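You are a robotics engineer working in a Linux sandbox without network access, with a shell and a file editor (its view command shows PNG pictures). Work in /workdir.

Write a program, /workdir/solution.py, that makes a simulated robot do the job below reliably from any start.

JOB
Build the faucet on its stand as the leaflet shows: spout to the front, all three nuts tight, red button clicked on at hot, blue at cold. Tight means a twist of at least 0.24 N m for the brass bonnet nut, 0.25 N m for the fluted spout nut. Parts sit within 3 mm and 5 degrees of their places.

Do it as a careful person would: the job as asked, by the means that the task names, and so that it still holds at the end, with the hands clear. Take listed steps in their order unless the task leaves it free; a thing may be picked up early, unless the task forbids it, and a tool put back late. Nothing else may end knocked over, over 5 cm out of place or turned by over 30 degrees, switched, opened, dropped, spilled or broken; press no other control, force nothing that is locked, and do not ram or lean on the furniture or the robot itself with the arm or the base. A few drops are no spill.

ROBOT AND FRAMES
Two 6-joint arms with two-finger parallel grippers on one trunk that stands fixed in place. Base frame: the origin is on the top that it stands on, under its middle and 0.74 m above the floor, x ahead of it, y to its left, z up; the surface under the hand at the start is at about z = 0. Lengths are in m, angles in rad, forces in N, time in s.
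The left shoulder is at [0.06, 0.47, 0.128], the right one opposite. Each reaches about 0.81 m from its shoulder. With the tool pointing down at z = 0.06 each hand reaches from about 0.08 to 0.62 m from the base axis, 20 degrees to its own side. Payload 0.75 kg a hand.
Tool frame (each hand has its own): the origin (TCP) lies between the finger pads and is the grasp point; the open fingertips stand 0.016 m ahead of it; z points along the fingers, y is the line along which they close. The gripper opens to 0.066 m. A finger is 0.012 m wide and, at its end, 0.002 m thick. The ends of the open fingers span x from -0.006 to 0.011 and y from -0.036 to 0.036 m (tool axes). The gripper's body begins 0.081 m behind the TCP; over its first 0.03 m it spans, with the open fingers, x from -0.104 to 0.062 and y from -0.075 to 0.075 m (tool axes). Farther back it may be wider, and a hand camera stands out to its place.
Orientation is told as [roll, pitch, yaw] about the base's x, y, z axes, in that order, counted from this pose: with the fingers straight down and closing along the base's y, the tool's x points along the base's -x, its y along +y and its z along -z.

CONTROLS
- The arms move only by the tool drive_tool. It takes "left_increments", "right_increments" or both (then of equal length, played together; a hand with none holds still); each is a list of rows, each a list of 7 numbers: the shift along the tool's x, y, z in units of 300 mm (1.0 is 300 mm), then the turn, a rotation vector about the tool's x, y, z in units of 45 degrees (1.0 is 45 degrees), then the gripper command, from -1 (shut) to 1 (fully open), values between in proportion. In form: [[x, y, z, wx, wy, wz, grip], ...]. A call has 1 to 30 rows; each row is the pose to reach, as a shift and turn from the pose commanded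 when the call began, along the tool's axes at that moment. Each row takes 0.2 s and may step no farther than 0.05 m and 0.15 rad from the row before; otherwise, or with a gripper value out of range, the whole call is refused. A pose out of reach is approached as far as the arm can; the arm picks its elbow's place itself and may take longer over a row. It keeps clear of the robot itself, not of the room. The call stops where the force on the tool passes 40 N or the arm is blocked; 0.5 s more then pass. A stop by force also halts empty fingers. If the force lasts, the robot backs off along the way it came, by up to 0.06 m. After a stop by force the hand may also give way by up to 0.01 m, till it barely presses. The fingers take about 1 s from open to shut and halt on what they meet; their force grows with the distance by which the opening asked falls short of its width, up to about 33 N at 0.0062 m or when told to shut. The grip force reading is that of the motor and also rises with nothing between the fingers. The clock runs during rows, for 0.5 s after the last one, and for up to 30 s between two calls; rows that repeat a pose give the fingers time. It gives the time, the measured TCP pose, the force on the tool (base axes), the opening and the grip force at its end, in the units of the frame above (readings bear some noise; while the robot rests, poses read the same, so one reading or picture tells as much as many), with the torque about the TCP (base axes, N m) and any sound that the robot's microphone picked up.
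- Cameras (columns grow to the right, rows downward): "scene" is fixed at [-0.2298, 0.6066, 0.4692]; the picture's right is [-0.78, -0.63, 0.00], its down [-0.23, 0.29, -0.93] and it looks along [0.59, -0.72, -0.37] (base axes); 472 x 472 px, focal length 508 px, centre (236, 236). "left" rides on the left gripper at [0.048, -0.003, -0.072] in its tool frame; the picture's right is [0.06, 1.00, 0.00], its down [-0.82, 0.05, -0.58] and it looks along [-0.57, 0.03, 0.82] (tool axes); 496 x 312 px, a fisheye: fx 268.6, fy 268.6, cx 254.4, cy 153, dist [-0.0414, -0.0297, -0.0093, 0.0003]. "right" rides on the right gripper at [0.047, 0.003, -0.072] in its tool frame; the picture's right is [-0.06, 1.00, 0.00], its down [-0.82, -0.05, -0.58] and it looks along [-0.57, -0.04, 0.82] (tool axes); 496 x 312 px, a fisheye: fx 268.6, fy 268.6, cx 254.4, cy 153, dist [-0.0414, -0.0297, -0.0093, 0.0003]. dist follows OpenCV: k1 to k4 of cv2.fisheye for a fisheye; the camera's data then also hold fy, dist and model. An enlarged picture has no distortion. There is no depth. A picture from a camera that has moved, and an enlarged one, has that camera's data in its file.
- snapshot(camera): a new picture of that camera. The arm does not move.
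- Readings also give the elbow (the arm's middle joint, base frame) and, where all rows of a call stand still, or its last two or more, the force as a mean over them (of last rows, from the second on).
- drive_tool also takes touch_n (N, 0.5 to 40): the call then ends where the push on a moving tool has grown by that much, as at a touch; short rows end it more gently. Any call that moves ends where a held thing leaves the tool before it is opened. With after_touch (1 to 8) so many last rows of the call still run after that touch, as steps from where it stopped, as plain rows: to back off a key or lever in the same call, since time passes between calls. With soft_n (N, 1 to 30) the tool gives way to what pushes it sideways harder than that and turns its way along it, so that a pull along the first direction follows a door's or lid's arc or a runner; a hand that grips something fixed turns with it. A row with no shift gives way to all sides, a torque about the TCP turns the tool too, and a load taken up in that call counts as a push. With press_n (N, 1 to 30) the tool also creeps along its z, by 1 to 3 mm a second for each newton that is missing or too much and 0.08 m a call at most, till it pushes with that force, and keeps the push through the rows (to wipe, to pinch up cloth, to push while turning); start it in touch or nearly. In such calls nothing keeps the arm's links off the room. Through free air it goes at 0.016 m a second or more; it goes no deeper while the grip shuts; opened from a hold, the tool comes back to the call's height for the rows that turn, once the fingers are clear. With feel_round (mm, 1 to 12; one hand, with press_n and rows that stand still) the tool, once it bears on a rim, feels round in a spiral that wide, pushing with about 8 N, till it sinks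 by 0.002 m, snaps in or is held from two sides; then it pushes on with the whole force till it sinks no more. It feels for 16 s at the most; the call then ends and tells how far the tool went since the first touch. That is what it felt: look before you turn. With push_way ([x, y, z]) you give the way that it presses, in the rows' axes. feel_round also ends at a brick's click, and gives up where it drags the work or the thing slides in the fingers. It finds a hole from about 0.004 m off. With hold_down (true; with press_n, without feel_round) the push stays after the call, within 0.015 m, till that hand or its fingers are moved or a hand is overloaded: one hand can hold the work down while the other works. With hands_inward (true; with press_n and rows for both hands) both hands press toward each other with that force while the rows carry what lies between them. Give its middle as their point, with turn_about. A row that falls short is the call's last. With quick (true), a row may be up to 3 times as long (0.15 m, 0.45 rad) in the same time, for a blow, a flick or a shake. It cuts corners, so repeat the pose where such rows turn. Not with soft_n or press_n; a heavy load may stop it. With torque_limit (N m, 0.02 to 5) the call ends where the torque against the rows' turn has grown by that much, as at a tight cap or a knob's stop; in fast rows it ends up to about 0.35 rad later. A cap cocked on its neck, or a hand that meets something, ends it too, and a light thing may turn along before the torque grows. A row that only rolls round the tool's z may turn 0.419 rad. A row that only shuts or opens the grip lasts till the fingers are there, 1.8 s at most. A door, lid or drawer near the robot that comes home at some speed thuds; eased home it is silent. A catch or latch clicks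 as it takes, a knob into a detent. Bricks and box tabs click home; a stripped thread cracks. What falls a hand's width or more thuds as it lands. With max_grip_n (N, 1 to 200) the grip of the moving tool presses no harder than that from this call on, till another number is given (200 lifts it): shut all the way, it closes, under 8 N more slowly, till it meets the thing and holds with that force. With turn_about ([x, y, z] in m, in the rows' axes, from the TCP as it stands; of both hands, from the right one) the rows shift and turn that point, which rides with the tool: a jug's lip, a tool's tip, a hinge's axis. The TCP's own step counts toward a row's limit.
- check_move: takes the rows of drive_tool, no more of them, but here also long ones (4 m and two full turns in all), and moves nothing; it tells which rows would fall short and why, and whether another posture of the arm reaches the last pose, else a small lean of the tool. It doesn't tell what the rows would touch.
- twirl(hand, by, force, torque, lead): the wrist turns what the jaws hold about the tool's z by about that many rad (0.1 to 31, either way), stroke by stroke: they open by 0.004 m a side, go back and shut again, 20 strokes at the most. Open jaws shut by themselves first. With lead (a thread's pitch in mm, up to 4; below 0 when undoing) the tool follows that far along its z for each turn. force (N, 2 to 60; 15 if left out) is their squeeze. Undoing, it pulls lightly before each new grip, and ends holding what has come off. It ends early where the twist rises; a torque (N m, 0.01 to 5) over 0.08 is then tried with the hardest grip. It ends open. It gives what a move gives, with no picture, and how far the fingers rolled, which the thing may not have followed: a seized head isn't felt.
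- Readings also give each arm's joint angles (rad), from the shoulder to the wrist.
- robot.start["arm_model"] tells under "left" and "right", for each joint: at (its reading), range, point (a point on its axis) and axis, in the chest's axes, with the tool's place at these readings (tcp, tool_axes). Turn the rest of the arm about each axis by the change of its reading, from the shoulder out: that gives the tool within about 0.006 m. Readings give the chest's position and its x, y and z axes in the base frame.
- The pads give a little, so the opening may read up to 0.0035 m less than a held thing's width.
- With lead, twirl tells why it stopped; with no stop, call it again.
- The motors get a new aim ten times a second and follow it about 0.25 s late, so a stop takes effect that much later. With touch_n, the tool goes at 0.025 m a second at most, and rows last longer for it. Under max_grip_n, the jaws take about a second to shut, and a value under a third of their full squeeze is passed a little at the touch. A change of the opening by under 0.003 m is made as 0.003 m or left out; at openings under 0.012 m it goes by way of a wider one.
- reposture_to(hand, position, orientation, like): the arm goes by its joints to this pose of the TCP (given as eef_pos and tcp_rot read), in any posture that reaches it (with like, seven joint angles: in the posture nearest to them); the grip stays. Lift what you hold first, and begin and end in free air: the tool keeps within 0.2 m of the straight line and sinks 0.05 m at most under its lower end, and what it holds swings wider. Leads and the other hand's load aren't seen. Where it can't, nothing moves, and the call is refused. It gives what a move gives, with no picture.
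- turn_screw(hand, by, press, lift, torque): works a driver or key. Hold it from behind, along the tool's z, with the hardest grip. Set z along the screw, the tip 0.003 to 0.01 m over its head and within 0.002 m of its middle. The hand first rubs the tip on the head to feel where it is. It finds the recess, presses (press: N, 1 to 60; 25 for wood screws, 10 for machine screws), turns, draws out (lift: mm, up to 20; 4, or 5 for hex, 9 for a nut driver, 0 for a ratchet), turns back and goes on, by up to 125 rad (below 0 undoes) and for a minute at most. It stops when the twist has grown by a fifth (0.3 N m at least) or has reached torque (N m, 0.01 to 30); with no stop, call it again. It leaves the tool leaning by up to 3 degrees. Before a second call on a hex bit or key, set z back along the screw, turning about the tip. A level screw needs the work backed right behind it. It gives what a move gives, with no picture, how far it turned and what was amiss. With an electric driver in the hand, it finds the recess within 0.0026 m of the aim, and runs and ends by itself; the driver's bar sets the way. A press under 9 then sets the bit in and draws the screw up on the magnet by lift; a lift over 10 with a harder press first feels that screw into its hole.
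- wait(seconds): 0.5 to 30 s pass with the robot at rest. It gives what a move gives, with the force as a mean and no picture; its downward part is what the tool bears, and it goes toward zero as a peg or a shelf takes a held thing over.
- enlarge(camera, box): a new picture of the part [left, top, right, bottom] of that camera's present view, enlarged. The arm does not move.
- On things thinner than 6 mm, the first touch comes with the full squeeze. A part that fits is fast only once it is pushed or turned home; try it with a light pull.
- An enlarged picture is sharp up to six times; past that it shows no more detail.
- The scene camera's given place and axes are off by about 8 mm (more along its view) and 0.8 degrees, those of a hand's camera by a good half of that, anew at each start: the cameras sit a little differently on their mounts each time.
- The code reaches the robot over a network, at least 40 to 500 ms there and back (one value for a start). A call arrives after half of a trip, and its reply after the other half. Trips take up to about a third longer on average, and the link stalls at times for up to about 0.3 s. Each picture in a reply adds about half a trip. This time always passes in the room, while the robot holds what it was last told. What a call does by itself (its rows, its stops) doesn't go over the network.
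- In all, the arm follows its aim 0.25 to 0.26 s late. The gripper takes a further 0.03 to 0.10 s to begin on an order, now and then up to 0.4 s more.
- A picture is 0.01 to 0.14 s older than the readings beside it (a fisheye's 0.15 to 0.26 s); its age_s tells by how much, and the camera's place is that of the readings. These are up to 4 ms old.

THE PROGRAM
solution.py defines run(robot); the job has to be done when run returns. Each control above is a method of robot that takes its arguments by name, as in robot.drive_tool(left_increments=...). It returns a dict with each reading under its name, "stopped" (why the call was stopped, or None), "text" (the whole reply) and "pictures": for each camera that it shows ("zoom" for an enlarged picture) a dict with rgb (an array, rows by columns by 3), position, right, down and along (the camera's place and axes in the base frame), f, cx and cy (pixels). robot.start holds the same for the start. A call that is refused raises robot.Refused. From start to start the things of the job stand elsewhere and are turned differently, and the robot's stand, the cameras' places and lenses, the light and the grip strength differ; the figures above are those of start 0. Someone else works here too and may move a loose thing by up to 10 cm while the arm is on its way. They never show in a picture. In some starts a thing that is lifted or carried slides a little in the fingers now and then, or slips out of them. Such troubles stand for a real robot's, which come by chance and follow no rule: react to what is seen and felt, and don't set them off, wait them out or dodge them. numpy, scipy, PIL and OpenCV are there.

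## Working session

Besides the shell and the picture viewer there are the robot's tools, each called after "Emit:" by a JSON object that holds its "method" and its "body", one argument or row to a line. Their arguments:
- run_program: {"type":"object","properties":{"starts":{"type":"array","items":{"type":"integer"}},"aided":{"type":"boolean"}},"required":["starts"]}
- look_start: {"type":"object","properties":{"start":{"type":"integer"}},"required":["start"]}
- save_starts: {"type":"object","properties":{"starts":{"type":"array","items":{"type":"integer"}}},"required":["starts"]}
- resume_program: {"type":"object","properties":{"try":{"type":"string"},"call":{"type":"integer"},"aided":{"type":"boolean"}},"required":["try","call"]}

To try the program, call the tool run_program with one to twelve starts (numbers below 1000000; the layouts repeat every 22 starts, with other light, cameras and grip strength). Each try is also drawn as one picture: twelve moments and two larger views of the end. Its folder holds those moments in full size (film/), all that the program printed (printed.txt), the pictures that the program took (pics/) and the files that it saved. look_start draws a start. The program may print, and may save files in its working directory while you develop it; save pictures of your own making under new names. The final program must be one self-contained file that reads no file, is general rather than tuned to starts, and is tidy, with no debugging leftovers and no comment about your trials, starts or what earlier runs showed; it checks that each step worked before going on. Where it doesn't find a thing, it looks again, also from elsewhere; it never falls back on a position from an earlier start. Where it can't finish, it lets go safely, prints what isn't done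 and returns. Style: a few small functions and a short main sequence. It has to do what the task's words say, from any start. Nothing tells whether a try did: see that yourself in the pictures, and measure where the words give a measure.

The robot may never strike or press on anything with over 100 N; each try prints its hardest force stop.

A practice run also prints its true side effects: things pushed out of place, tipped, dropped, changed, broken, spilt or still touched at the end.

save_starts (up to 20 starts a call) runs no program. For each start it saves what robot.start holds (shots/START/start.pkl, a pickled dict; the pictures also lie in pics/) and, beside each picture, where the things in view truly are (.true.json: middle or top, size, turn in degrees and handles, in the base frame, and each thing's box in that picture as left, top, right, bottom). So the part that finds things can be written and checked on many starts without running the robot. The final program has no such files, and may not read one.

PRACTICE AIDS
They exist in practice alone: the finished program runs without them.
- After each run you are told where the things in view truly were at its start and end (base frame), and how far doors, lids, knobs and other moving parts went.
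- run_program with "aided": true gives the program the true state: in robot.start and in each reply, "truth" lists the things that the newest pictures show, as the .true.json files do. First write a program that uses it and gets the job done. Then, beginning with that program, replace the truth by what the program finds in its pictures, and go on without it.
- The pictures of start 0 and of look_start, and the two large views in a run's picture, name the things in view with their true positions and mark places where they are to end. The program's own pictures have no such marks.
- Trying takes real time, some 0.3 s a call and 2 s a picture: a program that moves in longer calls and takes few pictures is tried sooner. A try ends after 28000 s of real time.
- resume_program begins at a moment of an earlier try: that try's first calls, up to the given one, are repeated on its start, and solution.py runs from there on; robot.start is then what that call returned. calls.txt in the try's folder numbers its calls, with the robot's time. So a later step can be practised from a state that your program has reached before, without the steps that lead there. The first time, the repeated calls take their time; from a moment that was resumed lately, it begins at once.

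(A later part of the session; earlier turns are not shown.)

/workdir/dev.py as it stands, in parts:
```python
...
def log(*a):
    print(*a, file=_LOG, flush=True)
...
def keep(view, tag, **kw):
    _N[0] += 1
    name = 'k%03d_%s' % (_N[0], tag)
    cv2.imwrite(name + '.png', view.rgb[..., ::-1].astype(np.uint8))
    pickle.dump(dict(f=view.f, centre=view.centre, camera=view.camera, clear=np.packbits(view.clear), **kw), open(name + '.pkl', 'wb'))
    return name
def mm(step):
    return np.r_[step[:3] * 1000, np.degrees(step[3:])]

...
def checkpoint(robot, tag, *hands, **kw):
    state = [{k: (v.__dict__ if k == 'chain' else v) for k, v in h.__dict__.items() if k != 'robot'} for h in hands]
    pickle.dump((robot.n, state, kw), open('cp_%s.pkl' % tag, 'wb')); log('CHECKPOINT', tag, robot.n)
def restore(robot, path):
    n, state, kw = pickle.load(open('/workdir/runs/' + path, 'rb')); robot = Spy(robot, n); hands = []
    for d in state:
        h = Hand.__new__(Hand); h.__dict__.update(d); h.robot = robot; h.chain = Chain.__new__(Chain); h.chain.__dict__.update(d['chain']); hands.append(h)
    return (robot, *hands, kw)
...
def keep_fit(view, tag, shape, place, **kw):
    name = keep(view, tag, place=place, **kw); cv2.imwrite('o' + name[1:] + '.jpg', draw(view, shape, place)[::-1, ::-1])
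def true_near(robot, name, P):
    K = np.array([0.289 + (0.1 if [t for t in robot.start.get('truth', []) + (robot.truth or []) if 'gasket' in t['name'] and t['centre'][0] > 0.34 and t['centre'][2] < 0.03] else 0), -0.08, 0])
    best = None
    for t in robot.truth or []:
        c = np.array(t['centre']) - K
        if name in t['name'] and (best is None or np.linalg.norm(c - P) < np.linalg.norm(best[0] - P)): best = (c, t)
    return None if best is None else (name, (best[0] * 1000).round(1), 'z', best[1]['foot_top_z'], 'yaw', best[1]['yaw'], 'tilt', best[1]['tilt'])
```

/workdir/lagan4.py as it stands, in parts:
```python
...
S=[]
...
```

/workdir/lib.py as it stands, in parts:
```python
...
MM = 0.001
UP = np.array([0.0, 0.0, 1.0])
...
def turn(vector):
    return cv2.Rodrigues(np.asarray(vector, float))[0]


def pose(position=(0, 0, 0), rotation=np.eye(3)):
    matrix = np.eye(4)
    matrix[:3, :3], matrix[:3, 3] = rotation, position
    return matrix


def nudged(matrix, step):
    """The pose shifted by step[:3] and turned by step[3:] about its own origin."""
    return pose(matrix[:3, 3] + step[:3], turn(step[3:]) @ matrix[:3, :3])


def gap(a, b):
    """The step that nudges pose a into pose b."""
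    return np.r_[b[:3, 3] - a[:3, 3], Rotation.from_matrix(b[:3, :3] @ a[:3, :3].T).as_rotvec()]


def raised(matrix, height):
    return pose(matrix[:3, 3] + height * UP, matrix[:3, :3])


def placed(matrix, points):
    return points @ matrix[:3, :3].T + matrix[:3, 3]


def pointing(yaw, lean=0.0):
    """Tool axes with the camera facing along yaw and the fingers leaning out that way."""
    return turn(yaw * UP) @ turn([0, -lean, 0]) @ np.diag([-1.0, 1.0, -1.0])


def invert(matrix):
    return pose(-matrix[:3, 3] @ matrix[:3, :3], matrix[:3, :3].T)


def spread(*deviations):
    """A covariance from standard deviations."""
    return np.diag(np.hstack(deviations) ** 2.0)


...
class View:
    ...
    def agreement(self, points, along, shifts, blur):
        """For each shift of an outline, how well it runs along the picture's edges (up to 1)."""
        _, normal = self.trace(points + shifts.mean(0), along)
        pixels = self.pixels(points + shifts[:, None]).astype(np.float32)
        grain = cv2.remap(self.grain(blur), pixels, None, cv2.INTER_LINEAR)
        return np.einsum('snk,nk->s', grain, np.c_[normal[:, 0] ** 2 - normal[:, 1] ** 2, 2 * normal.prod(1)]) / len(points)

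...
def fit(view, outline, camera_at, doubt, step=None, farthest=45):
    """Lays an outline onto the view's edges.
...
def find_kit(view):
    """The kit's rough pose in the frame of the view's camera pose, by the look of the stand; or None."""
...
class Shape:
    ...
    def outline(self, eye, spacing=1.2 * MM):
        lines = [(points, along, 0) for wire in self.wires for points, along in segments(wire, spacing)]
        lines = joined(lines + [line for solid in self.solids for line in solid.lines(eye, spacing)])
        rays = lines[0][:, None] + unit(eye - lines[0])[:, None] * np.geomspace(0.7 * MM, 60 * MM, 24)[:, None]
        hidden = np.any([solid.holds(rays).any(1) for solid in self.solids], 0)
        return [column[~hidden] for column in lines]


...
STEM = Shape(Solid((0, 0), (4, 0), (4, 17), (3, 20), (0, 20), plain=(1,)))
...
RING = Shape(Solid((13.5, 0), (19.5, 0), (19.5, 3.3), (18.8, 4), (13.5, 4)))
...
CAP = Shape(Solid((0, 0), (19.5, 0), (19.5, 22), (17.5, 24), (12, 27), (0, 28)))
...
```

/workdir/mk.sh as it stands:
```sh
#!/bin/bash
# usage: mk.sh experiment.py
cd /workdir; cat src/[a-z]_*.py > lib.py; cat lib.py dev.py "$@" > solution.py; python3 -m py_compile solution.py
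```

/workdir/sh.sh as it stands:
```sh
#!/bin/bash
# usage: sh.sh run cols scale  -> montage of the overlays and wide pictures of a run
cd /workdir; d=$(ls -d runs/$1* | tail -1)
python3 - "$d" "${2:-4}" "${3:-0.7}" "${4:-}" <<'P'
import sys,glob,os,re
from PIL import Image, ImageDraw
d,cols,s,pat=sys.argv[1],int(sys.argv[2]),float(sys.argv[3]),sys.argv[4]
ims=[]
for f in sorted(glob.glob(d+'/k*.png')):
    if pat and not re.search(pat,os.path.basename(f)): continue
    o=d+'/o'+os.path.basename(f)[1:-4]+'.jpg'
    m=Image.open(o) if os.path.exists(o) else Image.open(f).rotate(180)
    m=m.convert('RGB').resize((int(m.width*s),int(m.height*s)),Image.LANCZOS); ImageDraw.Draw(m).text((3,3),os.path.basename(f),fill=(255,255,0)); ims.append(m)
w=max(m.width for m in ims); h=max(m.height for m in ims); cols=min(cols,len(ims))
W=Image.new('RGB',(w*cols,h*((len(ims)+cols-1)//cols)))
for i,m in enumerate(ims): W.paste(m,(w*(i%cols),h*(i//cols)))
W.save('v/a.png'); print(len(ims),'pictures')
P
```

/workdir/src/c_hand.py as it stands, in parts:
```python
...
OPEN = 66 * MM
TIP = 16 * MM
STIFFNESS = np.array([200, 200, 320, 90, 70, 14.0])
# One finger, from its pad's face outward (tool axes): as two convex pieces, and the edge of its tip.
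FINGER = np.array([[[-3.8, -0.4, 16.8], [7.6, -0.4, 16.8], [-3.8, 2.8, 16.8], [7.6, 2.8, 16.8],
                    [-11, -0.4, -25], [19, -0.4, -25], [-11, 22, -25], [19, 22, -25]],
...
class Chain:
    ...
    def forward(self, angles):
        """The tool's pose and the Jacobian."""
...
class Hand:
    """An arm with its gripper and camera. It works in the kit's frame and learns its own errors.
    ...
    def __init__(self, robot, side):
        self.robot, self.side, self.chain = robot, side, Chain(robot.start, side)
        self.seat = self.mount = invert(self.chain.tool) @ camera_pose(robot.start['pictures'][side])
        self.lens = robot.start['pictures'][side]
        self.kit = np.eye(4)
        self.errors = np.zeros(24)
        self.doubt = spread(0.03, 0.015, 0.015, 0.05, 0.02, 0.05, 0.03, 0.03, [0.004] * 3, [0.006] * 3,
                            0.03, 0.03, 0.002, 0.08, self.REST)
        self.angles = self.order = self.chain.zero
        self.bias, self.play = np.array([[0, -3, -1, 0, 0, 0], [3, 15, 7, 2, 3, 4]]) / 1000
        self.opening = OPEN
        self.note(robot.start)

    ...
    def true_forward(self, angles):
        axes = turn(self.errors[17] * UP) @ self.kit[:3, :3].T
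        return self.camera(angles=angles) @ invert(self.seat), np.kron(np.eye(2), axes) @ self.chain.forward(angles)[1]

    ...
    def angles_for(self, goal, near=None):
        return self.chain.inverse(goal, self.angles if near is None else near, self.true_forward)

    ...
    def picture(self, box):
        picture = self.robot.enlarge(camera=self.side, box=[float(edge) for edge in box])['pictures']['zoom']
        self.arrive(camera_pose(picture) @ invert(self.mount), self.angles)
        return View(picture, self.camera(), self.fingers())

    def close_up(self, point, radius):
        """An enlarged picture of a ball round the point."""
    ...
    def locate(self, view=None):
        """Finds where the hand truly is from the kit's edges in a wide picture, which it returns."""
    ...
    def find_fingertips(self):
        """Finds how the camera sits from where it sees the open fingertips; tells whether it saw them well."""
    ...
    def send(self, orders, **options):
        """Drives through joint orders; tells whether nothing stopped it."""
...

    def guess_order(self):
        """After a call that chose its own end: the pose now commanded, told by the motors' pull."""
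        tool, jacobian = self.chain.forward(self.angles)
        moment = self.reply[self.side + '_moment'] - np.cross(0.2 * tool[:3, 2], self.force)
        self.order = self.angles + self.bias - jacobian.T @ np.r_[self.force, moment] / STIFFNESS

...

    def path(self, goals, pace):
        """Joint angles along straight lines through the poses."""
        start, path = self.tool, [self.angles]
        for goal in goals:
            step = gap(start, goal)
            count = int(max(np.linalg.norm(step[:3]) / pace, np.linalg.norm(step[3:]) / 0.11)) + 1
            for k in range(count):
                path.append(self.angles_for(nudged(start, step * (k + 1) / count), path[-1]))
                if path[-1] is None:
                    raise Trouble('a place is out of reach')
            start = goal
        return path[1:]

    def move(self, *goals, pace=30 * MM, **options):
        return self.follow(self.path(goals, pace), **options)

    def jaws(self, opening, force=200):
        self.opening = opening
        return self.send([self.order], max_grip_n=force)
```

```bash
cd /workdir && cat plot.py | head -30; cat > lagan5.py <<'E'
exec(open('lagan4.py').read().split('def runkf')[0])
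from PIL import Image, ImageDraw
W=Image.new('RGB',(1500,900),'white'); dr=ImageDraw.Draw(W)
play=np.array([3,15.5,6.8,2.5,3,3.3])*1e-3
for n,seq in enumerate(S[:4]):
    r=np.array([J@(z-w*play) for kind,w,run,z,J,mv,q in seq])*1e3; qj=np.array([z-w*play for kind,w,run,z,J,mv,q in seq])*1e3
    for row,(dat,sc) in enumerate(((r[:,:3],12),(r[:,3:],5),(qj[:,[0,3,5]],5),(qj[:,[1,2,4]],4))):
        y0=112+225*row; x0=375*n
        dr.line([x0,y0,x0+360,y0],fill='gray')
        for k in range(0,112,8): dr.line([x0+k*3.2,y0-100,x0+k*3.2,y0+100],fill=(220,220,220))
        for j,col in enumerate(('red','green','blue')):
            dr.line([(x0+k*3.2,y0-sc*v) for k,v in enumerate(dat[:,j])],fill=col)
        dr.text((x0,y0-105),['pos 12px/mm','rot 5px/mrad','q1 q4 q6 5px','q2 q3 q5 4px'][row],fill='black')
W.save('v/a.png')
E
python3 lagan5.py
```

```text
import numpy as np, cv2
def plot(panels, out='v/a.png', cols=3, size=330):
    ims=[]
    for title, series in panels:
        im=np.full((size,size,3),255,np.uint8)
        allp=np.vstack([np.c_[x,y] for x,y in series]); lo,hi=allp.min(0),allp.max(0); hi=np.where(hi>lo,hi,lo+1)
        for k,(x,y) in enumerate(series):
            p=((np.c_[x,y]-lo)/(hi-lo)*(size-50)+25); p[:,1]=size-p[:,1]; p=p.round().astype(np.int32)
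            c=[(200,0,0),(0,0,220),(0,150,0),(150,0,150)][k%4]
            cv2.polylines(im,[p],False,c,1,cv2.LINE_AA)
            for q in p: cv2.circle(im,tuple(map(int,q)),2,c,-1)
        cv2.putText(im,'%s x %.1f..%.1f y %.1f..%.1f'%(title,lo[0],hi[0],lo[1],hi[1]),(3,14),cv2.FONT_HERSHEY_SIMPLEX,0.42,(0,0,0),1,cv2.LINE_AA)
        cv2.rectangle(im,(0,0),(size-1,size-1),(128,128,128))
        ims.append(im)
    while len(ims)%cols: ims.append(np.full((size,size,3),255,np.uint8))
    cv2.imwrite(out,np.vstack([np.hstack(ims[i:i+cols]) for i in range(0,len(ims),cols)]))
```

View /workdir/v/a.png

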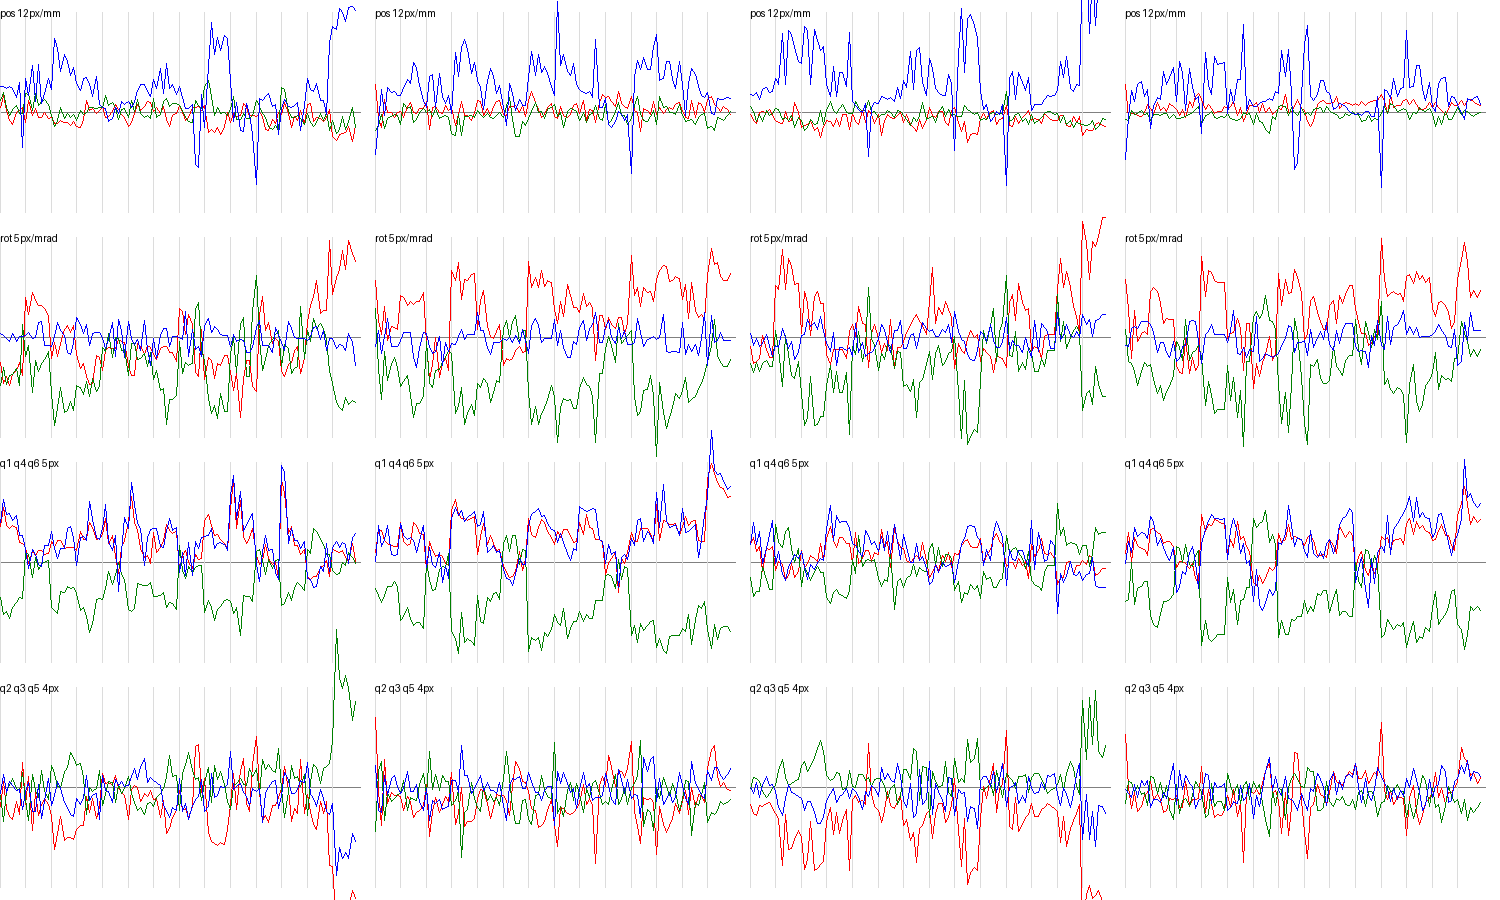

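```bash
cd /workdir && cat > lagan6.py <<'E'
exec(open('lagan4.py').read().split('def runkf')[0])
for seq in S:
    A=[];y=[]
    for kind,w,run,z,J,mv,q in seq:
        if run[1]<0.006: continue
        reach=-J[2,1]-0.4
        A.append([1,reach,w[1],w[1]*reach]); y.append((J@(z-w*np.array([3,0,6.8,2.5,3,3.3])*1e-3))[2]/J[2,1]*1e3)
    A,y=np.array(A),np.array(y); c=np.linalg.lstsq(A,y,rcond=None)[0]; print(c,(y-A@c).std(),len(y),A[:,1].min(),A[:,1].max())
for gains in ([0,0,0,0,0,0],[.15,.15,.5,.5,.5,.3],[.3,.3,.7,.7,.7,.3],[.5,.5,.9,.9,.9,.5]):
    I={}
    for seq in S:
        b=np.zeros(6)
        for kind,w,run,z,J,mv,q in seq:
            reach=-J[2,1]-0.4
            y=J@(z-w*np.array([3,18+28*reach,6.8,2.5,3,3.3])*1e-3-np.array([0,-5-30*reach,0,0,0,0])*1e-3)-b
            I.setdefault(kind,[]).append(y*1e3); b+=gains*y
    print(gains)
    for k,v in I.items(): print('  ',k,np.sqrt(np.mean(np.square(v),0)),'xy',np.percentile(np.hypot(*np.array(v)[:,:2].T),[50,90,99]))
E
python3 lagan6.py
```

```text
[ -5.78 -38.38  16.25  27.99] 2.8532087689920633 78 -0.20245910493233946 0.13100312015917914
[ -5.73 -30.84  16.78  22.68] 4.071232488968317 75 -0.19193487933833003 0.08985306842737512
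[ -7.98 -39.69  18.15  25.73] 3.3235365101273397 82 -0.2017617347438764 0.13042550065018543
[ -4.79 -27.13  17.47  29.09] 3.0829972696401873 75 -0.19134491828444067 0.090134209103783
[ -6.16 -41.33  15.41  29.29] 3.480623902165358 76 -0.2032952224347139 0.12990343846066155
[ -3.94 -33.24  17.59  25.58] 3.5119880738786553 80 -0.1925517736692827 0.089710960591174
[0, 0, 0, 0, 0, 0]
   far [ 1.03  0.95  3.96 10.3   7.54  2.65] xy [1.09 2.22 3.19]
   near1 [0.94 0.9  1.5  8.49 5.42 2.21] xy [1.03 2.13 2.78]
   near3 [0.71 0.69 1.17 8.07 5.4  2.29] xy [0.87 1.52 2.02]
   down [0.68 0.56 1.97 7.68 4.95 2.53] xy [0.76 1.29 1.98]
[0.15, 0.15, 0.5, 0.5, 0.5, 0.3]
   far [0.89 0.91 4.01 9.59 7.54 2.93] xy [0.84 2.08 3.19]
   near1 [0.8  0.79 2.1  3.46 4.93 2.49] xy [0.81 1.76 2.74]
   near3 [0.55 0.58 1.27 3.   3.27 2.39] xy [0.63 1.2  1.79]
   down [0.5  0.45 1.97 3.23 3.93 2.13] xy [0.53 1.09 1.54]
[0.3, 0.3, 0.7, 0.7, 0.7, 0.3]
   far [0.89 0.94 4.13 9.78 7.54 2.93] xy [0.93 2.04 3.19]
   near1 [0.81 0.8  2.46 3.46 5.37 2.49] xy [0.85 1.8  2.66]
   near3 [0.57 0.59 1.22 2.99 3.01 2.39] xy [0.66 1.24 1.99]
   down [0.49 0.45 2.04 3.27 4.13 2.13] xy [0.52 1.05 1.48]
[0.5, 0.5, 0.9, 0.9, 0.9, 0.5]
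   far [0.91 0.97 4.25 9.92 7.58 3.19] xy [1.02 2.06 3.19]
   near1 [0.84 0.8  2.93 3.99 6.06 2.6 ] xy [0.85 1.78 2.6 ]
   near3 [0.61 0.63 1.19 3.11 2.94 2.49] xy [0.71 1.3  2.12]
   down [0.5  0.45 2.13 3.39 4.35 2.09] xy [0.53 1.06 1.54]
```

```bash
cd /workdir && python3 - <<'E'
s=open('src/c_hand.py').read()
s=s.replace("STIFFNESS = np.array([200, 200, 320, 90, 70, 14.0])\n","STIFFNESS = np.array([200, 200, 320, 90, 70, 14.0])\nPLAY = np.array([3, 17, 6.8, 2.5, 3, 3.3]) / 1000\n")
s=s.replace("        self.bias, self.play = np.array([[0, -3, -1, 0, 0, 0], [3, 15, 7, 2, 3, 4]]) / 1000\n","        self.bias = np.zeros(6)\n")
a=s.index("    def guess_order"); b=s.index("    def path(")
s=s[:a]+'''    def lead(self, angles, way=np.zeros(6), press=0):
        """How far the order has to run ahead of joints that turn that way while the hand presses down."""
        lever = self.chain.forward(angles)[1][2]
        lead = self.bias + way * PLAY - press * lever / STIFFNESS
        lead[1] += (lever[1] + 0.4) * (0.035 - 0.027 * way[1]) - 0.0057
        return lead

    def guess_order(self):
        """After a call that chose its own end: the pose now commanded, told by the motors' pull."""
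        tool, jacobian = self.chain.forward(self.angles)
        moment = self.reply[self.side + '_moment'] - np.cross(0.2 * tool[:3, 2], self.force)
        self.order = self.angles + self.lead(self.angles) - jacobian.T @ np.r_[self.force, moment] / STIFFNESS

    def follow(self, path, press=None, way=np.zeros(6), **options):
        """Goes through joint angles. In free air (no press) it learns from how far it ends off."""
        orders, last = [], self.angles
        for angles in path:
            turning = abs(angles - last) > 5e-4
            way, last = np.where(turning, np.sign(angles - last), way), np.where(turning, angles, last)
            orders.append(np.clip(last + self.lead(last, way, press or 0), *self.chain.range.T))
        done = self.send([(self.order + orders[0]) / 2, *orders, orders[-1]], **options)
        if done and press is None:
            jacobian = self.chain.forward(last)[1]
            self.bias = self.bias + np.linalg.solve(jacobian, [0.2, 0.2, 0.6, 0.5, 0.5, 0.3] * (jacobian @ (last - self.angles)))
        return done

'''+s[b:]
open('src/c_hand.py','w').write(s)
E
cat > ex.py <<'E'
P = lambda x, y, z, yaw=0: pose(np.array([x, y, z]) * MM, turn(yaw * UP))
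def lattice(reach, step, *axes):
    ticks = np.arange(-round(reach / step), round(reach / step) + 1) * step
    return np.stack(np.meshgrid(*[ticks] * len(axes)), -1).reshape(-1, len(axes)) @ np.array(axes, float)

def calibrate(robot):
    L, R = Hand(robot, 'left'), Hand(robot, 'right')
    L.move(pose([0.22, 0.33, 0.27], pointing(-0.5)))
    R.move(pose([0.33, -0.15, 0.28], pointing(0)))
    v = R.picture([20, 0, 490, 200])
    L.kit = R.kit = find_kit(v)
    for h, sg in ((R, -1), (L, 1)):
        if h is L:
            L.errors[14:18] = R.errors[14:18]
        for y, z, yaw, lean in ((0.15, 0.22, 0, 0), (0.15, 0.22, 0.7, 0), (0.28, 0.2, 1.5, 0), (0.25, 0.16, -0.5, 0), (0.2, 0.15, 0.3, 0.35), (0.25, 0.14, 1.0, 0.3), (0.22, 0.14, 0, 0)):
            if h is L: y = max(y, 0.22)
            h.move(pose([0.0, sg * y, z], pointing(-sg * yaw, lean)))
            v = h.locate()
            log(h.side, 'share %.2f' % v.share, 'innov', mm(h.innov), 'cam', mm(h.errors[8:14]))
        for y, z, yaw, lean in ((0.28, 0.14, 0.5, 0), (0.25, 0.16, -0.5, 0)):
            h.move(pose([0.0, sg * y, z], pointing(-sg * yaw, lean)))
            v = h.find_fingertips()
            log('tips share %.2f' % v.share, mm(h.innov), 'seat', mm(gap(h.mount, h.seat)))
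        h.move(pose([-0.05, sg * 0.35, 0.27], pointing(-sg * 0.5)))
    return L, R

def snap(view, shape, place, shifts, doubt):
    pts, along, _ = shape.outline(placed(invert(place), view.eye))
    pts, along = placed(place, pts), along @ place[:3, :3].T
    px = view.f * np.linalg.norm(shifts[1] - shifts[0]) / np.linalg.norm(place[:3, 3] - view.eye)
    score = view.agreement(pts, along, shifts, max(0.5, round(px) / 2))
    start = np.r_[shifts[score.argmax()], 0, 0, 0]
    step, info, share = fit(view, shape.outline, lambda s: invert(nudged(place, s)) @ view.camera, doubt, start, farthest=2 * px + 2)
    return nudged(place, step), share, score.max()

def pick(h, tag, shape, place, width, low, yaw, lean=0, shut=0, radius=0.03, x=2 * MM, spare=14 * MM):
    rot = pointing(yaw, lean)
    top = max(s.profile[:, 1].max() for s in shape.solids[:1])
    def grasp(place): return pose(place[:3, 3] + UP * (low + 5 * MM * np.sin(abs(lean))) - rot @ [x, 0, TIP], rot)
    hover = raised(grasp(place), top - low + 0.012)
    h.opening = OPEN
    h.move(pose([*h.tool[:2, 3], 0.18], h.tool[:3, :3]), pose([*hover[:2, 3], 0.18], rot), hover)
    h.locate()
    v = h.close_up(place[:3, 3] + UP * top / 2, radius)
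    p2, share, score = snap(v, shape, place, lattice(6 * MM, 0.5 * MM, [1, 0, 0], [0, 1, 0]), spread(4 * MM, 4 * MM, 0.03 * MM, 0.002, 0.002, 0.002))
    keep_fit(v, tag + '_pre', shape, p2)
    log(tag, 'at', p2[:3, 3] * 1000, 'share %.2f score %.2f' % (share, score))
    h.opening = min(OPEN, width + spare)
    goal = grasp(p2)
    h.move(raised(goal, top - low + 0.004), pace=4 * MM)
    h.move(goal, pace=4 * MM)
    log('  grasp miss', mm(gap(h.tool, goal)))
    before = h.tool
    h.jaws(shut); h.send([h.order] * 3)
    log('  shut: width', h.width, 'grip', h.reply[h.side + '_grasp_force'], 'moved', mm(gap(before, h.tool)))
    grip = invert(h.tool) @ p2
    log('  grip', grip[:3, 3] * 1000); grip[1, 3] = 0
    h.move(raised(h.tool, 0.02), pace=5 * MM, press=0)
    h.move(raised(h.tool, 0.03))
    in_hand(h, tag, shape, grip, radius)
    return grip

def in_hand(h, tag, shape, grip, radius=0.03, reach=3 * MM):
    top = max(s.profile[:, 1].max() for s in shape.solids[:1])
    v = h.close_up(placed(h.tool @ grip, UP * top * 0.7), radius)
    v.camera = h.seat
    g2, share, score = snap(v, shape, grip, lattice(reach, 0.4 * MM, [1, 0, 0], [0, 0, 1]), spread(2 * MM, 0.4 * MM, 2 * MM, 0.005, 0.03, 0.005))
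    keep_fit(v, tag + '_held', shape, g2, width=h.width)
    log('  held', mm(gap(grip, g2)), 'share %.2f score %.2f' % (share, score), 'width', h.width)
    return g2

def over(h, tag, shape, grip, seat, entry, yaw, radius=0.03, off=(0, 0), high=0.17):
    g0 = h.tool @ grip
    rot = turn((yaw - np.arctan2(-h.tool[1, 0], -h.tool[0, 0])) * UP) @ g0[:3, :3]
    rot = turn(np.arctan2(rot[1, 0], rot[0, 0]) * UP)
    tgt = lambda z: pose([seat[0] + off[0], seat[1] + off[1], z], rot) @ invert(grip)
    h.move(raised(h.tool, high - 0.025 - g0[2, 3]), tgt(max(high - 0.025, entry + 0.012)), tgt(entry + 0.012))
    h.locate()
    h.move(tgt(entry + 0.003), pace=3 * MM)
    log('  over', mm(gap(h.tool, tgt(entry + 0.003))))
    return tgt(entry + 0.003)

def say(h, grip, tag):
    p = h.tool @ grip
    log('  %s part' % tag, p[:3, 3] * 1000, 'tilt', np.degrees(p[:2, 2]), 'F', h.force, 'w', h.width, h.reply['stopped'] or '')

def down(h):
    return np.clip(2 * np.linalg.solve(h.true_forward(h.angles)[1], [0, 0, -1, 0, 0, 0]), -1, 1)

def sink(h, grip, aim, most, step=3 * MM, force=0, until=0):
    while force <= most:
        z = h.tool[2, 3]
        a = h.angles_for(pose([*aim[:2, 3], z - step], aim[:3, :3]))
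        ok = h.send([(h.order + (o := a + h.lead(a, down(h), force))) / 2, o])
        say(h, grip, 'F %2d' % force)
        if not ok or (h.tool @ grip)[2, 3] < until or h.force[2] > 34: break
        went = z - h.tool[2, 3]
        force = max(0, force + 4 * (went < step / 2) - 2 * (went > 1.5 * step))

def wiggle(h, grip, aim, radius, press=5):
    z = h.tool[2, 3] - 1 * MM
    goals = [pose([aim[0, 3] + r * np.cos(t), aim[1, 3] + r * np.sin(t), z], aim[:3, :3]) for t, r in zip(np.arange(12) * np.pi / 4, np.r_[np.linspace(0.5, 1, 2), np.ones(8), 0.5, 0] * radius)]
    h.follow([h.angles_for(g) for g in goals], press, down(h))
    say(h, grip, 'wiggle %.1f' % (radius * 1000))

def insert(h, grip, aim, entry, most, step=3 * MM):
    for radius in (0, 1.2, 2.2, 3.2):
        if radius: wiggle(h, grip, aim, radius * MM)
        sink(h, grip, aim, 4, step, until=entry - 2.5 * MM)
        if (h.tool @ grip)[2, 3] < entry - 1.5 * MM: break
    sink(h, grip, aim, most, step)

def let_go(h, tag, shape, grip, opening, name=None):
    p = h.tool @ grip
    h.follow([h.angles], 0)
    h.jaws(opening)
    h.move(raised(h.tool, 0.015), pace=5 * MM, press=0); h.opening = OPEN
    h.move(raised(h.tool, max(0.02, 0.155 - h.tool[2, 3])))
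    h.locate()
    top = max(s.profile[:, 1].max() for s in shape.solids[:1])
    v = h.close_up(p[:3, 3] + UP * top / 2, 0.04)
    p2, share, score = snap(v, shape, p, lattice(3 * MM, 0.75 * MM, [1, 0, 0], [0, 1, 0], [0, 0, 1]), spread(2 * MM, 2 * MM, 3 * MM, 0.02, 0.02, 0.02))
    keep_fit(v, tag + '_set', shape, p2)
    log(tag, 'set', p2[:3, 3] * 1000, 'share %.2f' % share, true_near(h.robot, name or tag, p[:3, 3]))

def stem(h, y, yaw):
    h.opening = OPEN
    h.move(raised(h.tool, 0.17 - h.tool[2, 3]), pose([0, y, 0.17], pointing(yaw)), pose([0, y, 0.155], pointing(yaw)))
    h.locate()
    v = h.close_up(np.array([0, y, 0.112]), 0.02)
    p, share, score = snap(v, STEM, pose([0, y, 0.102]), lattice(4 * MM, 0.3 * MM, [1, 0, 0], [0, 1, 0]), spread(3 * MM, 3 * MM, 0.1 * MM, 0.02, 0.02, 0.001))
    keep_fit(v, 'stem', STEM, p)
    tip = placed(p, 0.02 * UP)
    log('stem tip', tip * 1000, 'share %.2f' % share, np.degrees(p[:2, 2]))
    return tip

def about(centre, angle, tool):
    return pose([*centre, 0], turn(angle * UP)) @ pose([-centre[0], -centre[1], 0]) @ tool

def spin(h, centre, angle, press, steps=6, limit=0.04):
    t0 = h.tool
    for k in range(1, steps + 1):
        z = h.tool[2, 3]; n = int(abs(angle) / steps / 0.12) + 1
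        path = []
        for j in range(1, n + 1):
            t = about(centre, angle * (k - 1 + j / n) / steps, t0); t[2, 3] = z - 0.2 * MM * j / n
            path.append(h.angles_for(t))
        ok = h.follow(path, press)
        behind = path[-1][5] - h.angles[5]
        log('  spin %4.0f' % np.degrees(angle * k / steps), h.tool[:3, 3] * 1000, 'F', h.force, 'Mz', h.reply[h.side + '_moment'][2], 'behind %.0f' % (behind * 1000), 'q6 %.2f' % h.angles[5], 'w', h.width, '' if ok else h.reply['stopped'])
        if not ok or behind > limit: return False
    return True

def regrip(h, centre, back, z, wide):
    h.follow([h.angles], 0)
    h.jaws(wide)
    n = int(back / 1.0) + 1
    h.move(*[pose([*centre, z], turn(back * (k + 1) / n * UP) @ level(h.tool[:3, :3])) for k in range(n)])
    b = h.tool
    h.jaws(0); h.send([h.order] * 2)
    log('  regrip at', b[:3, 3] * 1000, '->', mm(gap(b, h.tool)), 'w', h.width, 'q6 %.2f' % h.angles[5])
def level(rot):
    return pointing(np.arctan2(-rot[1, 0], -rot[0, 0]))
E
cat > e5.py <<'E'

def run(robot):
    robot, L, R, k = restore(robot, '023_start0/cp_spout.pkl')
    h = R; h.bias *= 0; h.guess_order()
    g = pick(R, 'ring', RING, P(151, -315, 20), 39 * MM, -1 * MM, 0.5, shut=36 * MM)
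    if R.width < 0.02: return
    aim = over(R, 'ring', RING, g, (0, 0), 0.130, 1.2, high=0.18)
    checkpoint(robot, 'ring_over', L, R, g=g, aim=aim)
    sink(R, g, aim, 4, until=0.123)
    insert(R, g, aim, 0.119, 8)
    let_go(R, 'ring', RING, g, 50 * MM)
    checkpoint(robot, 'ring2', L, R)
    g = pick(R, 'cap', CAP, P(111, -180, 12), 39 * MM, 5 * MM, 0.8, x=0)
    aim = over(R, 'cap', CAP, g, (0, 0), 0.130, 2.5, high=0.18)
    checkpoint(robot, 'cap_over', L, R, g=g, aim=aim)
    sink(R, g, aim, 4, until=0.123)
    insert(R, g, aim, 0.119, 4)
    checkpoint(robot, 'cap_on', L, R, g=g, aim=aim)
    c = (0, 0)
    for i in range(5):
        if i: regrip(h, c, 4.2, h.tool[2, 3], 50 * MM); checkpoint(robot, 'cap_s%d' % i, L, R, g=g)
        if not spin(h, c, -4.2, 0 if i else 3, 8): break
    checkpoint(robot, 'cap_t', L, R, g=g)
    let_go(R, 'cap', CAP, g, 52 * MM, 'fluted')
    log(true_near(robot, 'swing', np.zeros(3)))
    checkpoint(robot, 'cap', L, R)
E
./mk.sh ex.py e5.py
```

```text
(no output)
```

Emit:
{"method": "resume_program", "body": {
  "try": "023_start0",
  "call": 499,
  "aided": true
}}

```text
start 0: the program ran to its end; ended at 915 s after 136 calls; force stops 0; side effects: none; picture: runs/025_start0/film.png
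truly, at the start (base frame, m): chrome deck plate middle [0.409, -0.08, 0.019], turned -90.0 degrees; valve cartridge middle [0.246, 0.115, 0.047], turned -90.0 degrees; fiber gasket middle [0.246, 0.172, 0.022], turned -90.0 degrees; chrome dome middle [0.316, 0.128, 0.031], turned -90.0 degrees; cross handle middle [0.329, 0.218, 0.022], turned -90.0 degrees; spout seal ring middle [0.44, -0.325, 0.022], turned -90.0 degrees; valve cartridge middle [0.246, -0.275, 0.047], turned -90.0 degrees; fiber gasket middle [0.246, -0.332, 0.022], turned -90.0 degrees; chrome dome middle [0.316, -0.288, 0.031], turned -90.0 degrees; cross handle middle [0.329, -0.378, 0.022], turned -90.0 degrees; spout seal ring middle [0.44, -0.395, 0.022], turned -90.0 degrees; swing spout middle [0.439, 0.169, 0.045], turned -180.0 degrees; spray diverter middle [0.384, -0.33, 0.03], turned -90.0 degrees; brass bonnet nut middle [0.252, 0.246, 0.023], turned -22.0 degrees; red index button middle [0.382, 0.185, 0.019], turned -90.0 degrees; brass bonnet nut middle [0.252, -0.395, 0.023], turned -90.0 degrees
truly, at the end (base frame, m): chrome deck plate middle [0.286, -0.08, 0.049], turned -90.0 degrees; valve cartridge middle [0.245, 0.115, 0.047], turned -90.0 degrees; fiber gasket middle [0.245, 0.172, 0.022], turned -90.0 degrees; chrome dome middle [0.315, 0.128, 0.031], turned -90.0 degrees; cross handle middle [0.329, 0.218, 0.022], turned -90.0 degrees; spout seal ring middle [0.288, -0.08, 0.058], turned -40.0 degrees; valve cartridge middle [0.286, -0.182, 0.087], turned -46.0 degrees; chrome dome middle [0.314, -0.288, 0.031], turned -90.0 degrees; cross handle middle [0.327, -0.378, 0.022], turned -90.0 degrees; spout seal ring middle [0.437, -0.393, 0.026], turned -93.0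 degrees; swing spout middle [0.211, -0.08, 0.092], turned -90.0 degrees; brass bonnet nut middle [0.252, 0.246, 0.023], turned -22.0 degrees; red index button middle [0.381, 0.184, 0.019], turned -90.0 degrees; brass bonnet nut middle [0.287, -0.182, 0.074], turned 8.0 degrees; blue index button middle [0.381, 0.119, 0.019], turned -90.0 degrees; fluted spout nut middle [0.287, -0.081, 0.122], turned -111.0 degrees
```

```bash
cd /workdir && ./lg 025 200; ./sh.sh 025 6 0.5
```

```text
/workdir/runs/025_start0
ring at [150.79 -314.79 20.03] share 0.29 score 0.37
 grasp miss [1.14 -2.31 0.69 -0.24 -0.47 -0.16]
 shut: width 0.0382 grip 12.3 moved [0.58 -1.03 -0.36 -0.13 -0.35 -0.01]
 grip [2.11 -1.42 13.94]
 #507 drive_tool: stopped in row 6 (right hand): the held thing left the tool; the commanded pose is now the measured one
 held [3.63 0.01 3.3 -0.09 1.35 0. ] share 0.07 score 0.05 width 0.0345
 over [-2.53 2.49 -2. 0.18 0.79 0.54]
CHECKPOINT ring_over 512
 F 0 part [1.89 -1.73 131.76] tilt [-0.36 0.22] F [0.1 1.5 4.1] w 0.0345 
 F 0 part [2.08 -1.53 129.85] tilt [-0.36 0.22] F [0.6 1.6 4.9] w 0.0345 
 F 0 part [2.29 -1.01 127.83] tilt [-0.4 0.11] F [-0.3 3.3 4.6] w 0.0345 
 F 0 part [2.07 -1.55 125.25] tilt [-0.37 0.22] F [1.5 1.4 4.1] w 0.0345 
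 F 0 part [2.58 -0.53 123.63] tilt [-0.41 0.12] F [0.9 1.6 4.1] w 0.0345 
 F 0 part [1.86 -1.37 120.74] tilt [-0.37 0.23] F [0.8 2.4 4.6] w 0.0345 
 F 0 part [1.94 -1.68 118.14] tilt [-0.38 0.23] F [2. 2.4 5.4] w 0.0345 
 F 0 part [2.25 -0.96 116.22] tilt [-0.42 0.13] F [2. 2.7 5.2] w 0.0345 
 F 0 part [2.26 -0.96 114.51] tilt [-0.42 0.12] F [2.5 1.1 4.7] w 0.0345 
 F 0 part [2.05 -1.27 112.51] tilt [-0.42 0.12] F [1. 1.8 4. ] w 0.0345 
 F 0 part [1.65 -1.39 110.1 ] tilt [-0.42 0.13] F [1. 1.7 4.2] w 0.0345 
 F 0 part [2.05 -0.99 108.2 ] tilt [-0.43 0.13] F [2.1 1.2 4.9] w 0.0345 
 F 0 part [2.15 -0.99 106.39] tilt [-0.45 0.08] F [2.5 2.1 8.2] w 0.0345 
 F 0 part [2.36 -0.66 105.97] tilt [-0.48 -0.03] F [2.3 3. 7.5] w 0.0345 
 F 4 part [3.65 -0.68 104.82] tilt [-0.79 -0.06] F [3.4 3.9 13.6] w 0.0347 
 F 8 part [3.81 -0.68 104.58] tilt [-0.72 -0.39] F [3. 3.6 19.3] w 0.0347 
ring set [0.95 1.6 99.49] share 0.20 ('ring', array([-1., 1., 58.]), 'z', [0.056, 0.06], 'yaw', -39.0, 'tilt', 0)
CHECKPOINT ring2 534
cap at [109.9 -180.36 12. ] share 0.25 score 0.30
 grasp miss [1.36 -0.62 0.33 -0.2 -0.3 0.01]
 shut: width 0.037 grip 33.2 moved [0.1 -0.11 -0.42 0.05 -0.12 -0.01]
 grip [-0.5 -1.37 20.24]
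 held [-4.67 -0.02 4.01 -0.37 -1.16 -0. ] share 0.52 score 0.22 width 0.037
 over [-1.26 1.27 -0.85 0.03 0.49 0.08]
CHECKPOINT cap_over 547
 F 0 part [1.42 -1.3 131.05] tilt [-0.46 0.09] F [-0.5 0.6 2.8] w 0.037 
 F 0 part [1.63 -0.9 128.23] tilt [-0.49 0.04] F [0.5 1.1 3.1] w 0.037 
 F 0 part [1.21 -1.32 125.83] tilt [-0.46 0.09] F [1.3 2.3 3.3] w 0.037 
 F 0 part [1.4 -1.33 122.73] tilt [-0.46 0.1 ] F [1.2 1.7 3.9] w 0.037 
 F 0 part [1.51 -1.33 120.11] tilt [-0.5 0.05] F [1.5 1.6 3.2] w 0.037 
 F 0 part [1.62 -0.53 118.71] tilt [-0.5 0.06] F [3.3 3.8 11.3] w 0.037 
 F 4 part [1.63 -0.56 118.42] tilt [-0.31 -0.08] F [1. -0.2 13.2] w 0.037 
 wiggle 1.2 part [1.13 -0.58 118.64] tilt [-0.07 -0.03] F [7.4 12.9 5.1] w 0.037 
 F 0 part [1.24 -0.65 118.49] tilt [-0.38 -0.16] F [0.9 1.2 7.7] w 0.037 
 F 4 part [1.24 -0.65 118.49] tilt [-0.38 -0.16] F [-1.9 -3.9 10.1] w 0.037 
 wiggle 2.2 part [0.61 -0.77 118.63] tilt [-0.07 -0.03] F [5.8 13.5 4.2] w 0.037 
 F 0 part [0.74 -0.63 118.4 ] tilt [-0.17 -0.17] F [-0.3 -1. 6.3] w 0.037 
 F 4 part [0.74 -0.63 118.4 ] tilt [-0.17 -0.17] F [0.9 3.6 15.4] w 0.037 
 wiggle 3.2 part [0.58 -0.29 118.53] tilt [-0. 0.06] F [6.5 14.1 6.1] w 0.037 
 F 0 part [0.65 -0.21 118.38] tilt [-0.23 -0.26] F [0.8 0.1 9. ] w 0.037 
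 F 4 part [0.75 -0.01 118.28] tilt [-0.23 -0.26] F [2.5 5.6 15.9] w 0.037 
 F 0 part [0.75 -0.01 118.28] tilt [-0.23 -0.26] F [-0.2 -0.7 7.3] w 0.037 
 F 4 part [0.85 -0.01 118.28] tilt [-0.23 -0.26] F [2. 5.2 17.1] w 0.037 
CHECKPOINT cap_on 565
 spin -30 [0.77 -0.57 138.32] F [-1.3 -2.3 3.2] Mz 0.01 behind 2 q6 -0.95 w 0.037 
 spin -60 [0.25 -0.72 138.19] F [-2.7 -3.7 2.6] Mz 0.05 behind 3 q6 -0.43 w 0.037 
 spin -90 [-1.84 -1.26 138.3 ] F [-6.2 -7.9 0.5] Mz 0.06 behind 3 q6 0.09 w 0.037 
 spin -120 [-0.07 -0.07 136.72] F [-2. -3.7 0.5] Mz 0.02 behind -4 q6 0.62 w 0.037 
 spin -150 [-1.44 -0.65 133.87] F [1. 6. -4.5] Mz 0.05 behind 2 q6 1.14 w 0.037 
 spin -180 [-2.02 0.56 132.35] F [8. 16.9 2.4] Mz 0.11 behind 2 q6 1.66 w 0.037 
 spin -211 [-1.87 1.48 132.21] F [5.2 12.7 -0.5] Mz 0.06 behind -2 q6 2.19 w 0.037 
 spin -241 [-1.03 2.22 132.38] F [2.4 6.1 -6.9] Mz 0.05 behind 3 q6 2.71 w 0.037 
 regrip at [0.51 -0.28 134.31] -> [0.82 1.21 0.15 0.44 -0.28 0.4 ] w 0.037 q6 -1.49
CHECKPOINT cap_s1 579
 spin -30 [1.48 0.17 134.27] F [-3.9 -8.6 -0.3] Mz 0.07 behind 2 q6 -0.96 w 0.037 
 spin -60 [1.11 -0.69 134.03] F [-8.5 -12. 0.1] Mz 0.09 behind 4 q6 -0.44 w 0.037 
 spin -90 [0.43 -1.22 133.81] F [-6.3 -10.8 -0.2] Mz 0.09 behind 3 q6 0.09 w 0.037 
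 spin -120 [-0.44 -1.11 133.68] F [-1.9 -1.2 3.2] Mz 0.11 behind 4 q6 0.60 w 0.037 
 spin -150 [-1.23 -0.32 133.67] F [5. 12.6 0.5] Mz 0.09 behind 5 q6 1.12 w 0.037 
 spin -180 [-1.65 0.31 133.54] F [6. 15.5 0.2] Mz 0.09 behind 1 q6 1.65 w 0.037 
 spin -211 [-1.68 0.95 133.49] F [6.1 12.9 -0.8] Mz 0.09 behind 3 q6 2.17 w 0.037 
 spin -241 [-1.21 1.67 133.43] F [8. 15.6 -0.4] Mz 0.07 behind 8 q6 2.69 w 0.037 
 regrip at [0.5 -0.33 134.01] -> [0.71 1.19 -0.04 0.37 -0.17 -0.06] w 0.037 q6 -1.50
CHECKPOINT cap_s2 593
 spin -30 [1.46 0.01 133.8 ] F [-4.1 -8.1 0.5] Mz 0.02 behind -1 q6 -0.97 w 0.037 
 spin -60 [1.01 -0.66 133.73] F [-6.7 -7.9 0. ] Mz 0.09 behind 1 q6 -0.45 w 0.037 
 spin -90 [0.13 -1.21 133.49] F [-7.2 -9.2 0.6] Mz 0.09 behind 1 q6 0.08 w 0.037 
 spin -120 [-0.63 -1.02 133.48] F [-7.2 -10.4 0.2] Mz 0.14 behind 5 q6 0.59 w 0.037 
 spin -150 [-1.04 -0.83 133.55] F [4.6 10.6 -0.2] Mz 0.04 behind 3 q6 1.11 w 0.037 
 spin -180 [-1.45 0.05 133.28] F [8. 15.5 0.7] Mz 0.06 behind 5 q6 1.63 w 0.037 
 spin -211 [-1.39 0.89 133.06] F [7.9 13.6 -0.4] Mz 0.04 behind 7 q6 2.15 w 0.037 
 spin -241 [-1.21 1.45 132.89] F [4. 7.7 -2.6] Mz 0.04 behind 3 q6 2.68 w 0.037 
 regrip at [0.58 -0.51 133.32] -> [0.83 1.08 0.14 0.31 -0.47 0.29] w 0.037 q6 -1.50
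CHECKPOINT cap_s3 607
 spin -30 [1.48 -0.36 133.27] F [-5.2 -9.2 0.4] Mz 0.04 behind 10 q6 -0.98 w 0.037 
 spin -60 [1.03 -1.07 133.21] F [-3.5 -10.3 0.6] Mz 0.06 behind 4 q6 -0.45 w 0.037 
 spin -90 [0.35 -1.52 132.72] F [-7.3 -10.6 0.4] Mz 0.15 behind 4 q6 0.07 w 0.037 
 spin -120 [-0.52 -1.43 132.56] F [-2.8 -2.8 3.6] Mz 0.12 behind 2 q6 0.59 w 0.037 
 spin -150 [-1.43 -0.95 132.88] F [3.7 8.6 0.1] Mz 0.08 behind 3 q6 1.11 w 0.037 
 spin -180 [-1.85 0.05 132.42] F [6.3 12.1 -0.1] Mz 0.08 behind 1 q6 1.63 w 0.037 
 spin -211 [-1.8 0.88 132.3 ] F [4.2 10.8 -0.5] Mz 0.06 behind 6 q6 2.15 w 0.037 
 spin -241 [-1.24 1.47 132.16] F [7.1 15.5 0.4] Mz 0.09 behind 5 q6 2.68 w 0.037 
 regrip at [0.1 -0.49 132.12] -> [0.72 1.39 0.36 0.34 -0.22 0. ] w 0.037 q6 -1.51
CHECKPOINT cap_s4 621
 spin -30 [1.09 0.15 132.3 ] F [-3.7 -8.7 0.5] Mz 0.05 behind 4 q6 -0.99 w 0.037 
 spin -60 [1.05 -0.44 132.24] F [-3. -6. 2.2] Mz 0.05 behind 6 q6 -0.46 w 0.037 
 spin -90 [0.49 -0.93 131.99] F [-5.5 -9. -0.3] Mz 0.09 behind 8 q6 0.06 w 0.037 
 spin -120 [-0.01 -0.93 131.77] F [-5.8 -9.8 0.4] Mz 0.09 behind 1 q6 0.59 w 0.037 
 spin -150 [-0.92 -0.97 131.65] F [7.8 16.6 2.4] Mz 0.05 behind 7 q6 1.10 w 0.037 
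 spin -180 [-1.16 -0.38 131.51] F [4.3 9. -0.2] Mz 0.04 behind 6 q6 1.62 w 0.037 
 spin -211 [-1.51 0.17 131.47] F [7.6 14.1 2.5] Mz 0.08 behind 4 q6 2.15 w 0.0373 
 spin -241 [-1.34 0.94 131.21] F [9.8 16.9 0.9] Mz 0.05 behind 1 q6 2.68 w 0.037 
CHECKPOINT cap_t 629
cap set [-1.35 1.89 109.1 ] share 0.50 ('fluted', array([-2., -1., 122.]), 'z', [0.108, 0.136], 'yaw', -111.0, 'tilt', 0)
('swing', array([-78., 0., 92.]), 'z', [0.05, 0.135], 'yaw', -90.0, 'tilt', 4)
CHECKPOINT cap 635
6 pictures
```

View /workdir/v/a.png

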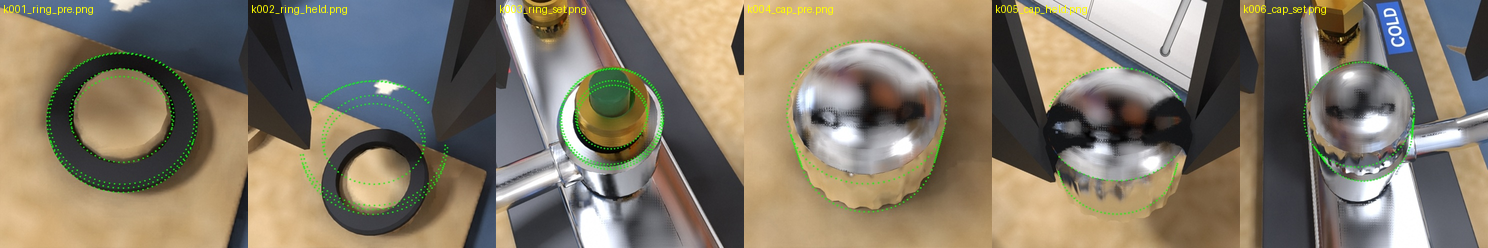

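```bash
cd /workdir && python3 - <<'E'
s=open('src/c_hand.py').read()
s=s.replace("        self.bias = np.zeros(6)\n","        self.bias, self.lessons = np.zeros(6), 0\n")
s=s.replace("""            jacobian = self.chain.forward(last)[1]
            self.bias = self.bias + np.linalg.solve(jacobian, [0.2, 0.2, 0.6, 0.5, 0.5, 0.3] * (jacobian @ (last - self.angles)))""","""            self.lessons += 1
            jacobian, gain = self.chain.forward(last)[1], np.maximum([0.25, 0.25, 0.6, 0.5, 0.5, 0.3], 1 / self.lessons)
            self.bias = self.bias + np.linalg.solve(jacobian, gain * (jacobian @ (last - self.angles)))""")
s=s.replace("""np.r_[self.force, moment] / STIFFNESS
""","""np.r_[self.force, moment] / STIFFNESS
        self.lessons = 0
        log('  guess', mm(gap(tool, self.chain.forward(self.order)[0])), 'F', self.force)
""")
open('src/c_hand.py','w').write(s)
E
cat > e5.py <<'E'

def run(robot):
    robot, L, R, k = restore(robot, '023_start0/cp_spout.pkl')
    h = R; h.bias *= 0; h.lessons = 0
    rot = pointing(0.5); place = P(151, -315, 20)
    for shut, force in ((0, 3), (0, 5), (38, 200), (0, 2), (37, 200), (0, 8), (0, 3), (0, 3)):
        grasp = lambda p: pose(p[:3, 3] - 5 * MM * UP - rot @ [0.002, 0, TIP], rot)
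        h.opening = OPEN
        h.move(raised(h.tool, 0.05 if h.tool[2, 3] > 0.1 else 0.01), raised(grasp(place), 0.06), raised(grasp(place), 0.03)); h.locate()
        v = h.close_up(place[:3, 3], 0.03)
        p2, share, score = snap(v, RING, place, lattice(6 * MM, 0.5 * MM, [1, 0, 0], [0, 1, 0]), spread(4 * MM, 4 * MM, 0.03 * MM, 0.002, 0.002, 0.002))
        log('TRIAL', shut, force, p2[:3, 3] * 1000, share, true_near(robot, 'ring', p2[:3, 3]))
        h.opening = 50 * MM
        h.move(raised(grasp(p2), 0.014), pace=4 * MM); h.move(grasp(p2), pace=4 * MM); log('  miss', mm(gap(h.tool, grasp(p2))))
        h.jaws(shut * MM, force); h.send([h.order] * 3); t = h.tool
        log('  shut', h.width, h.reply['right_grasp_force'])
        for j in range(4):
            ok = h.move(raised(t, 0.005 * (j + 1)), pace=3 * MM, press=0); log('  up', mm(gap(t, h.tool))[:3], h.width, h.reply['right_grasp_force'])
            if not ok: break
        v = h.close_up(p2[:3, 3] + 0.02 * UP, 0.03); keep(v, 'ring')
        log(true_near(robot, 'ring', p2[:3, 3]))
        if ok:
            h.move(raised(t, 0.012), pace=3 * MM); h.move(raised(t, 0.002), pace=3 * MM, press=0); log('  back', mm(gap(t, h.tool))[:3], h.width)
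        h.jaws(50 * MM)
E
./mk.sh ex.py e5.py
```

```text
(no output)
```

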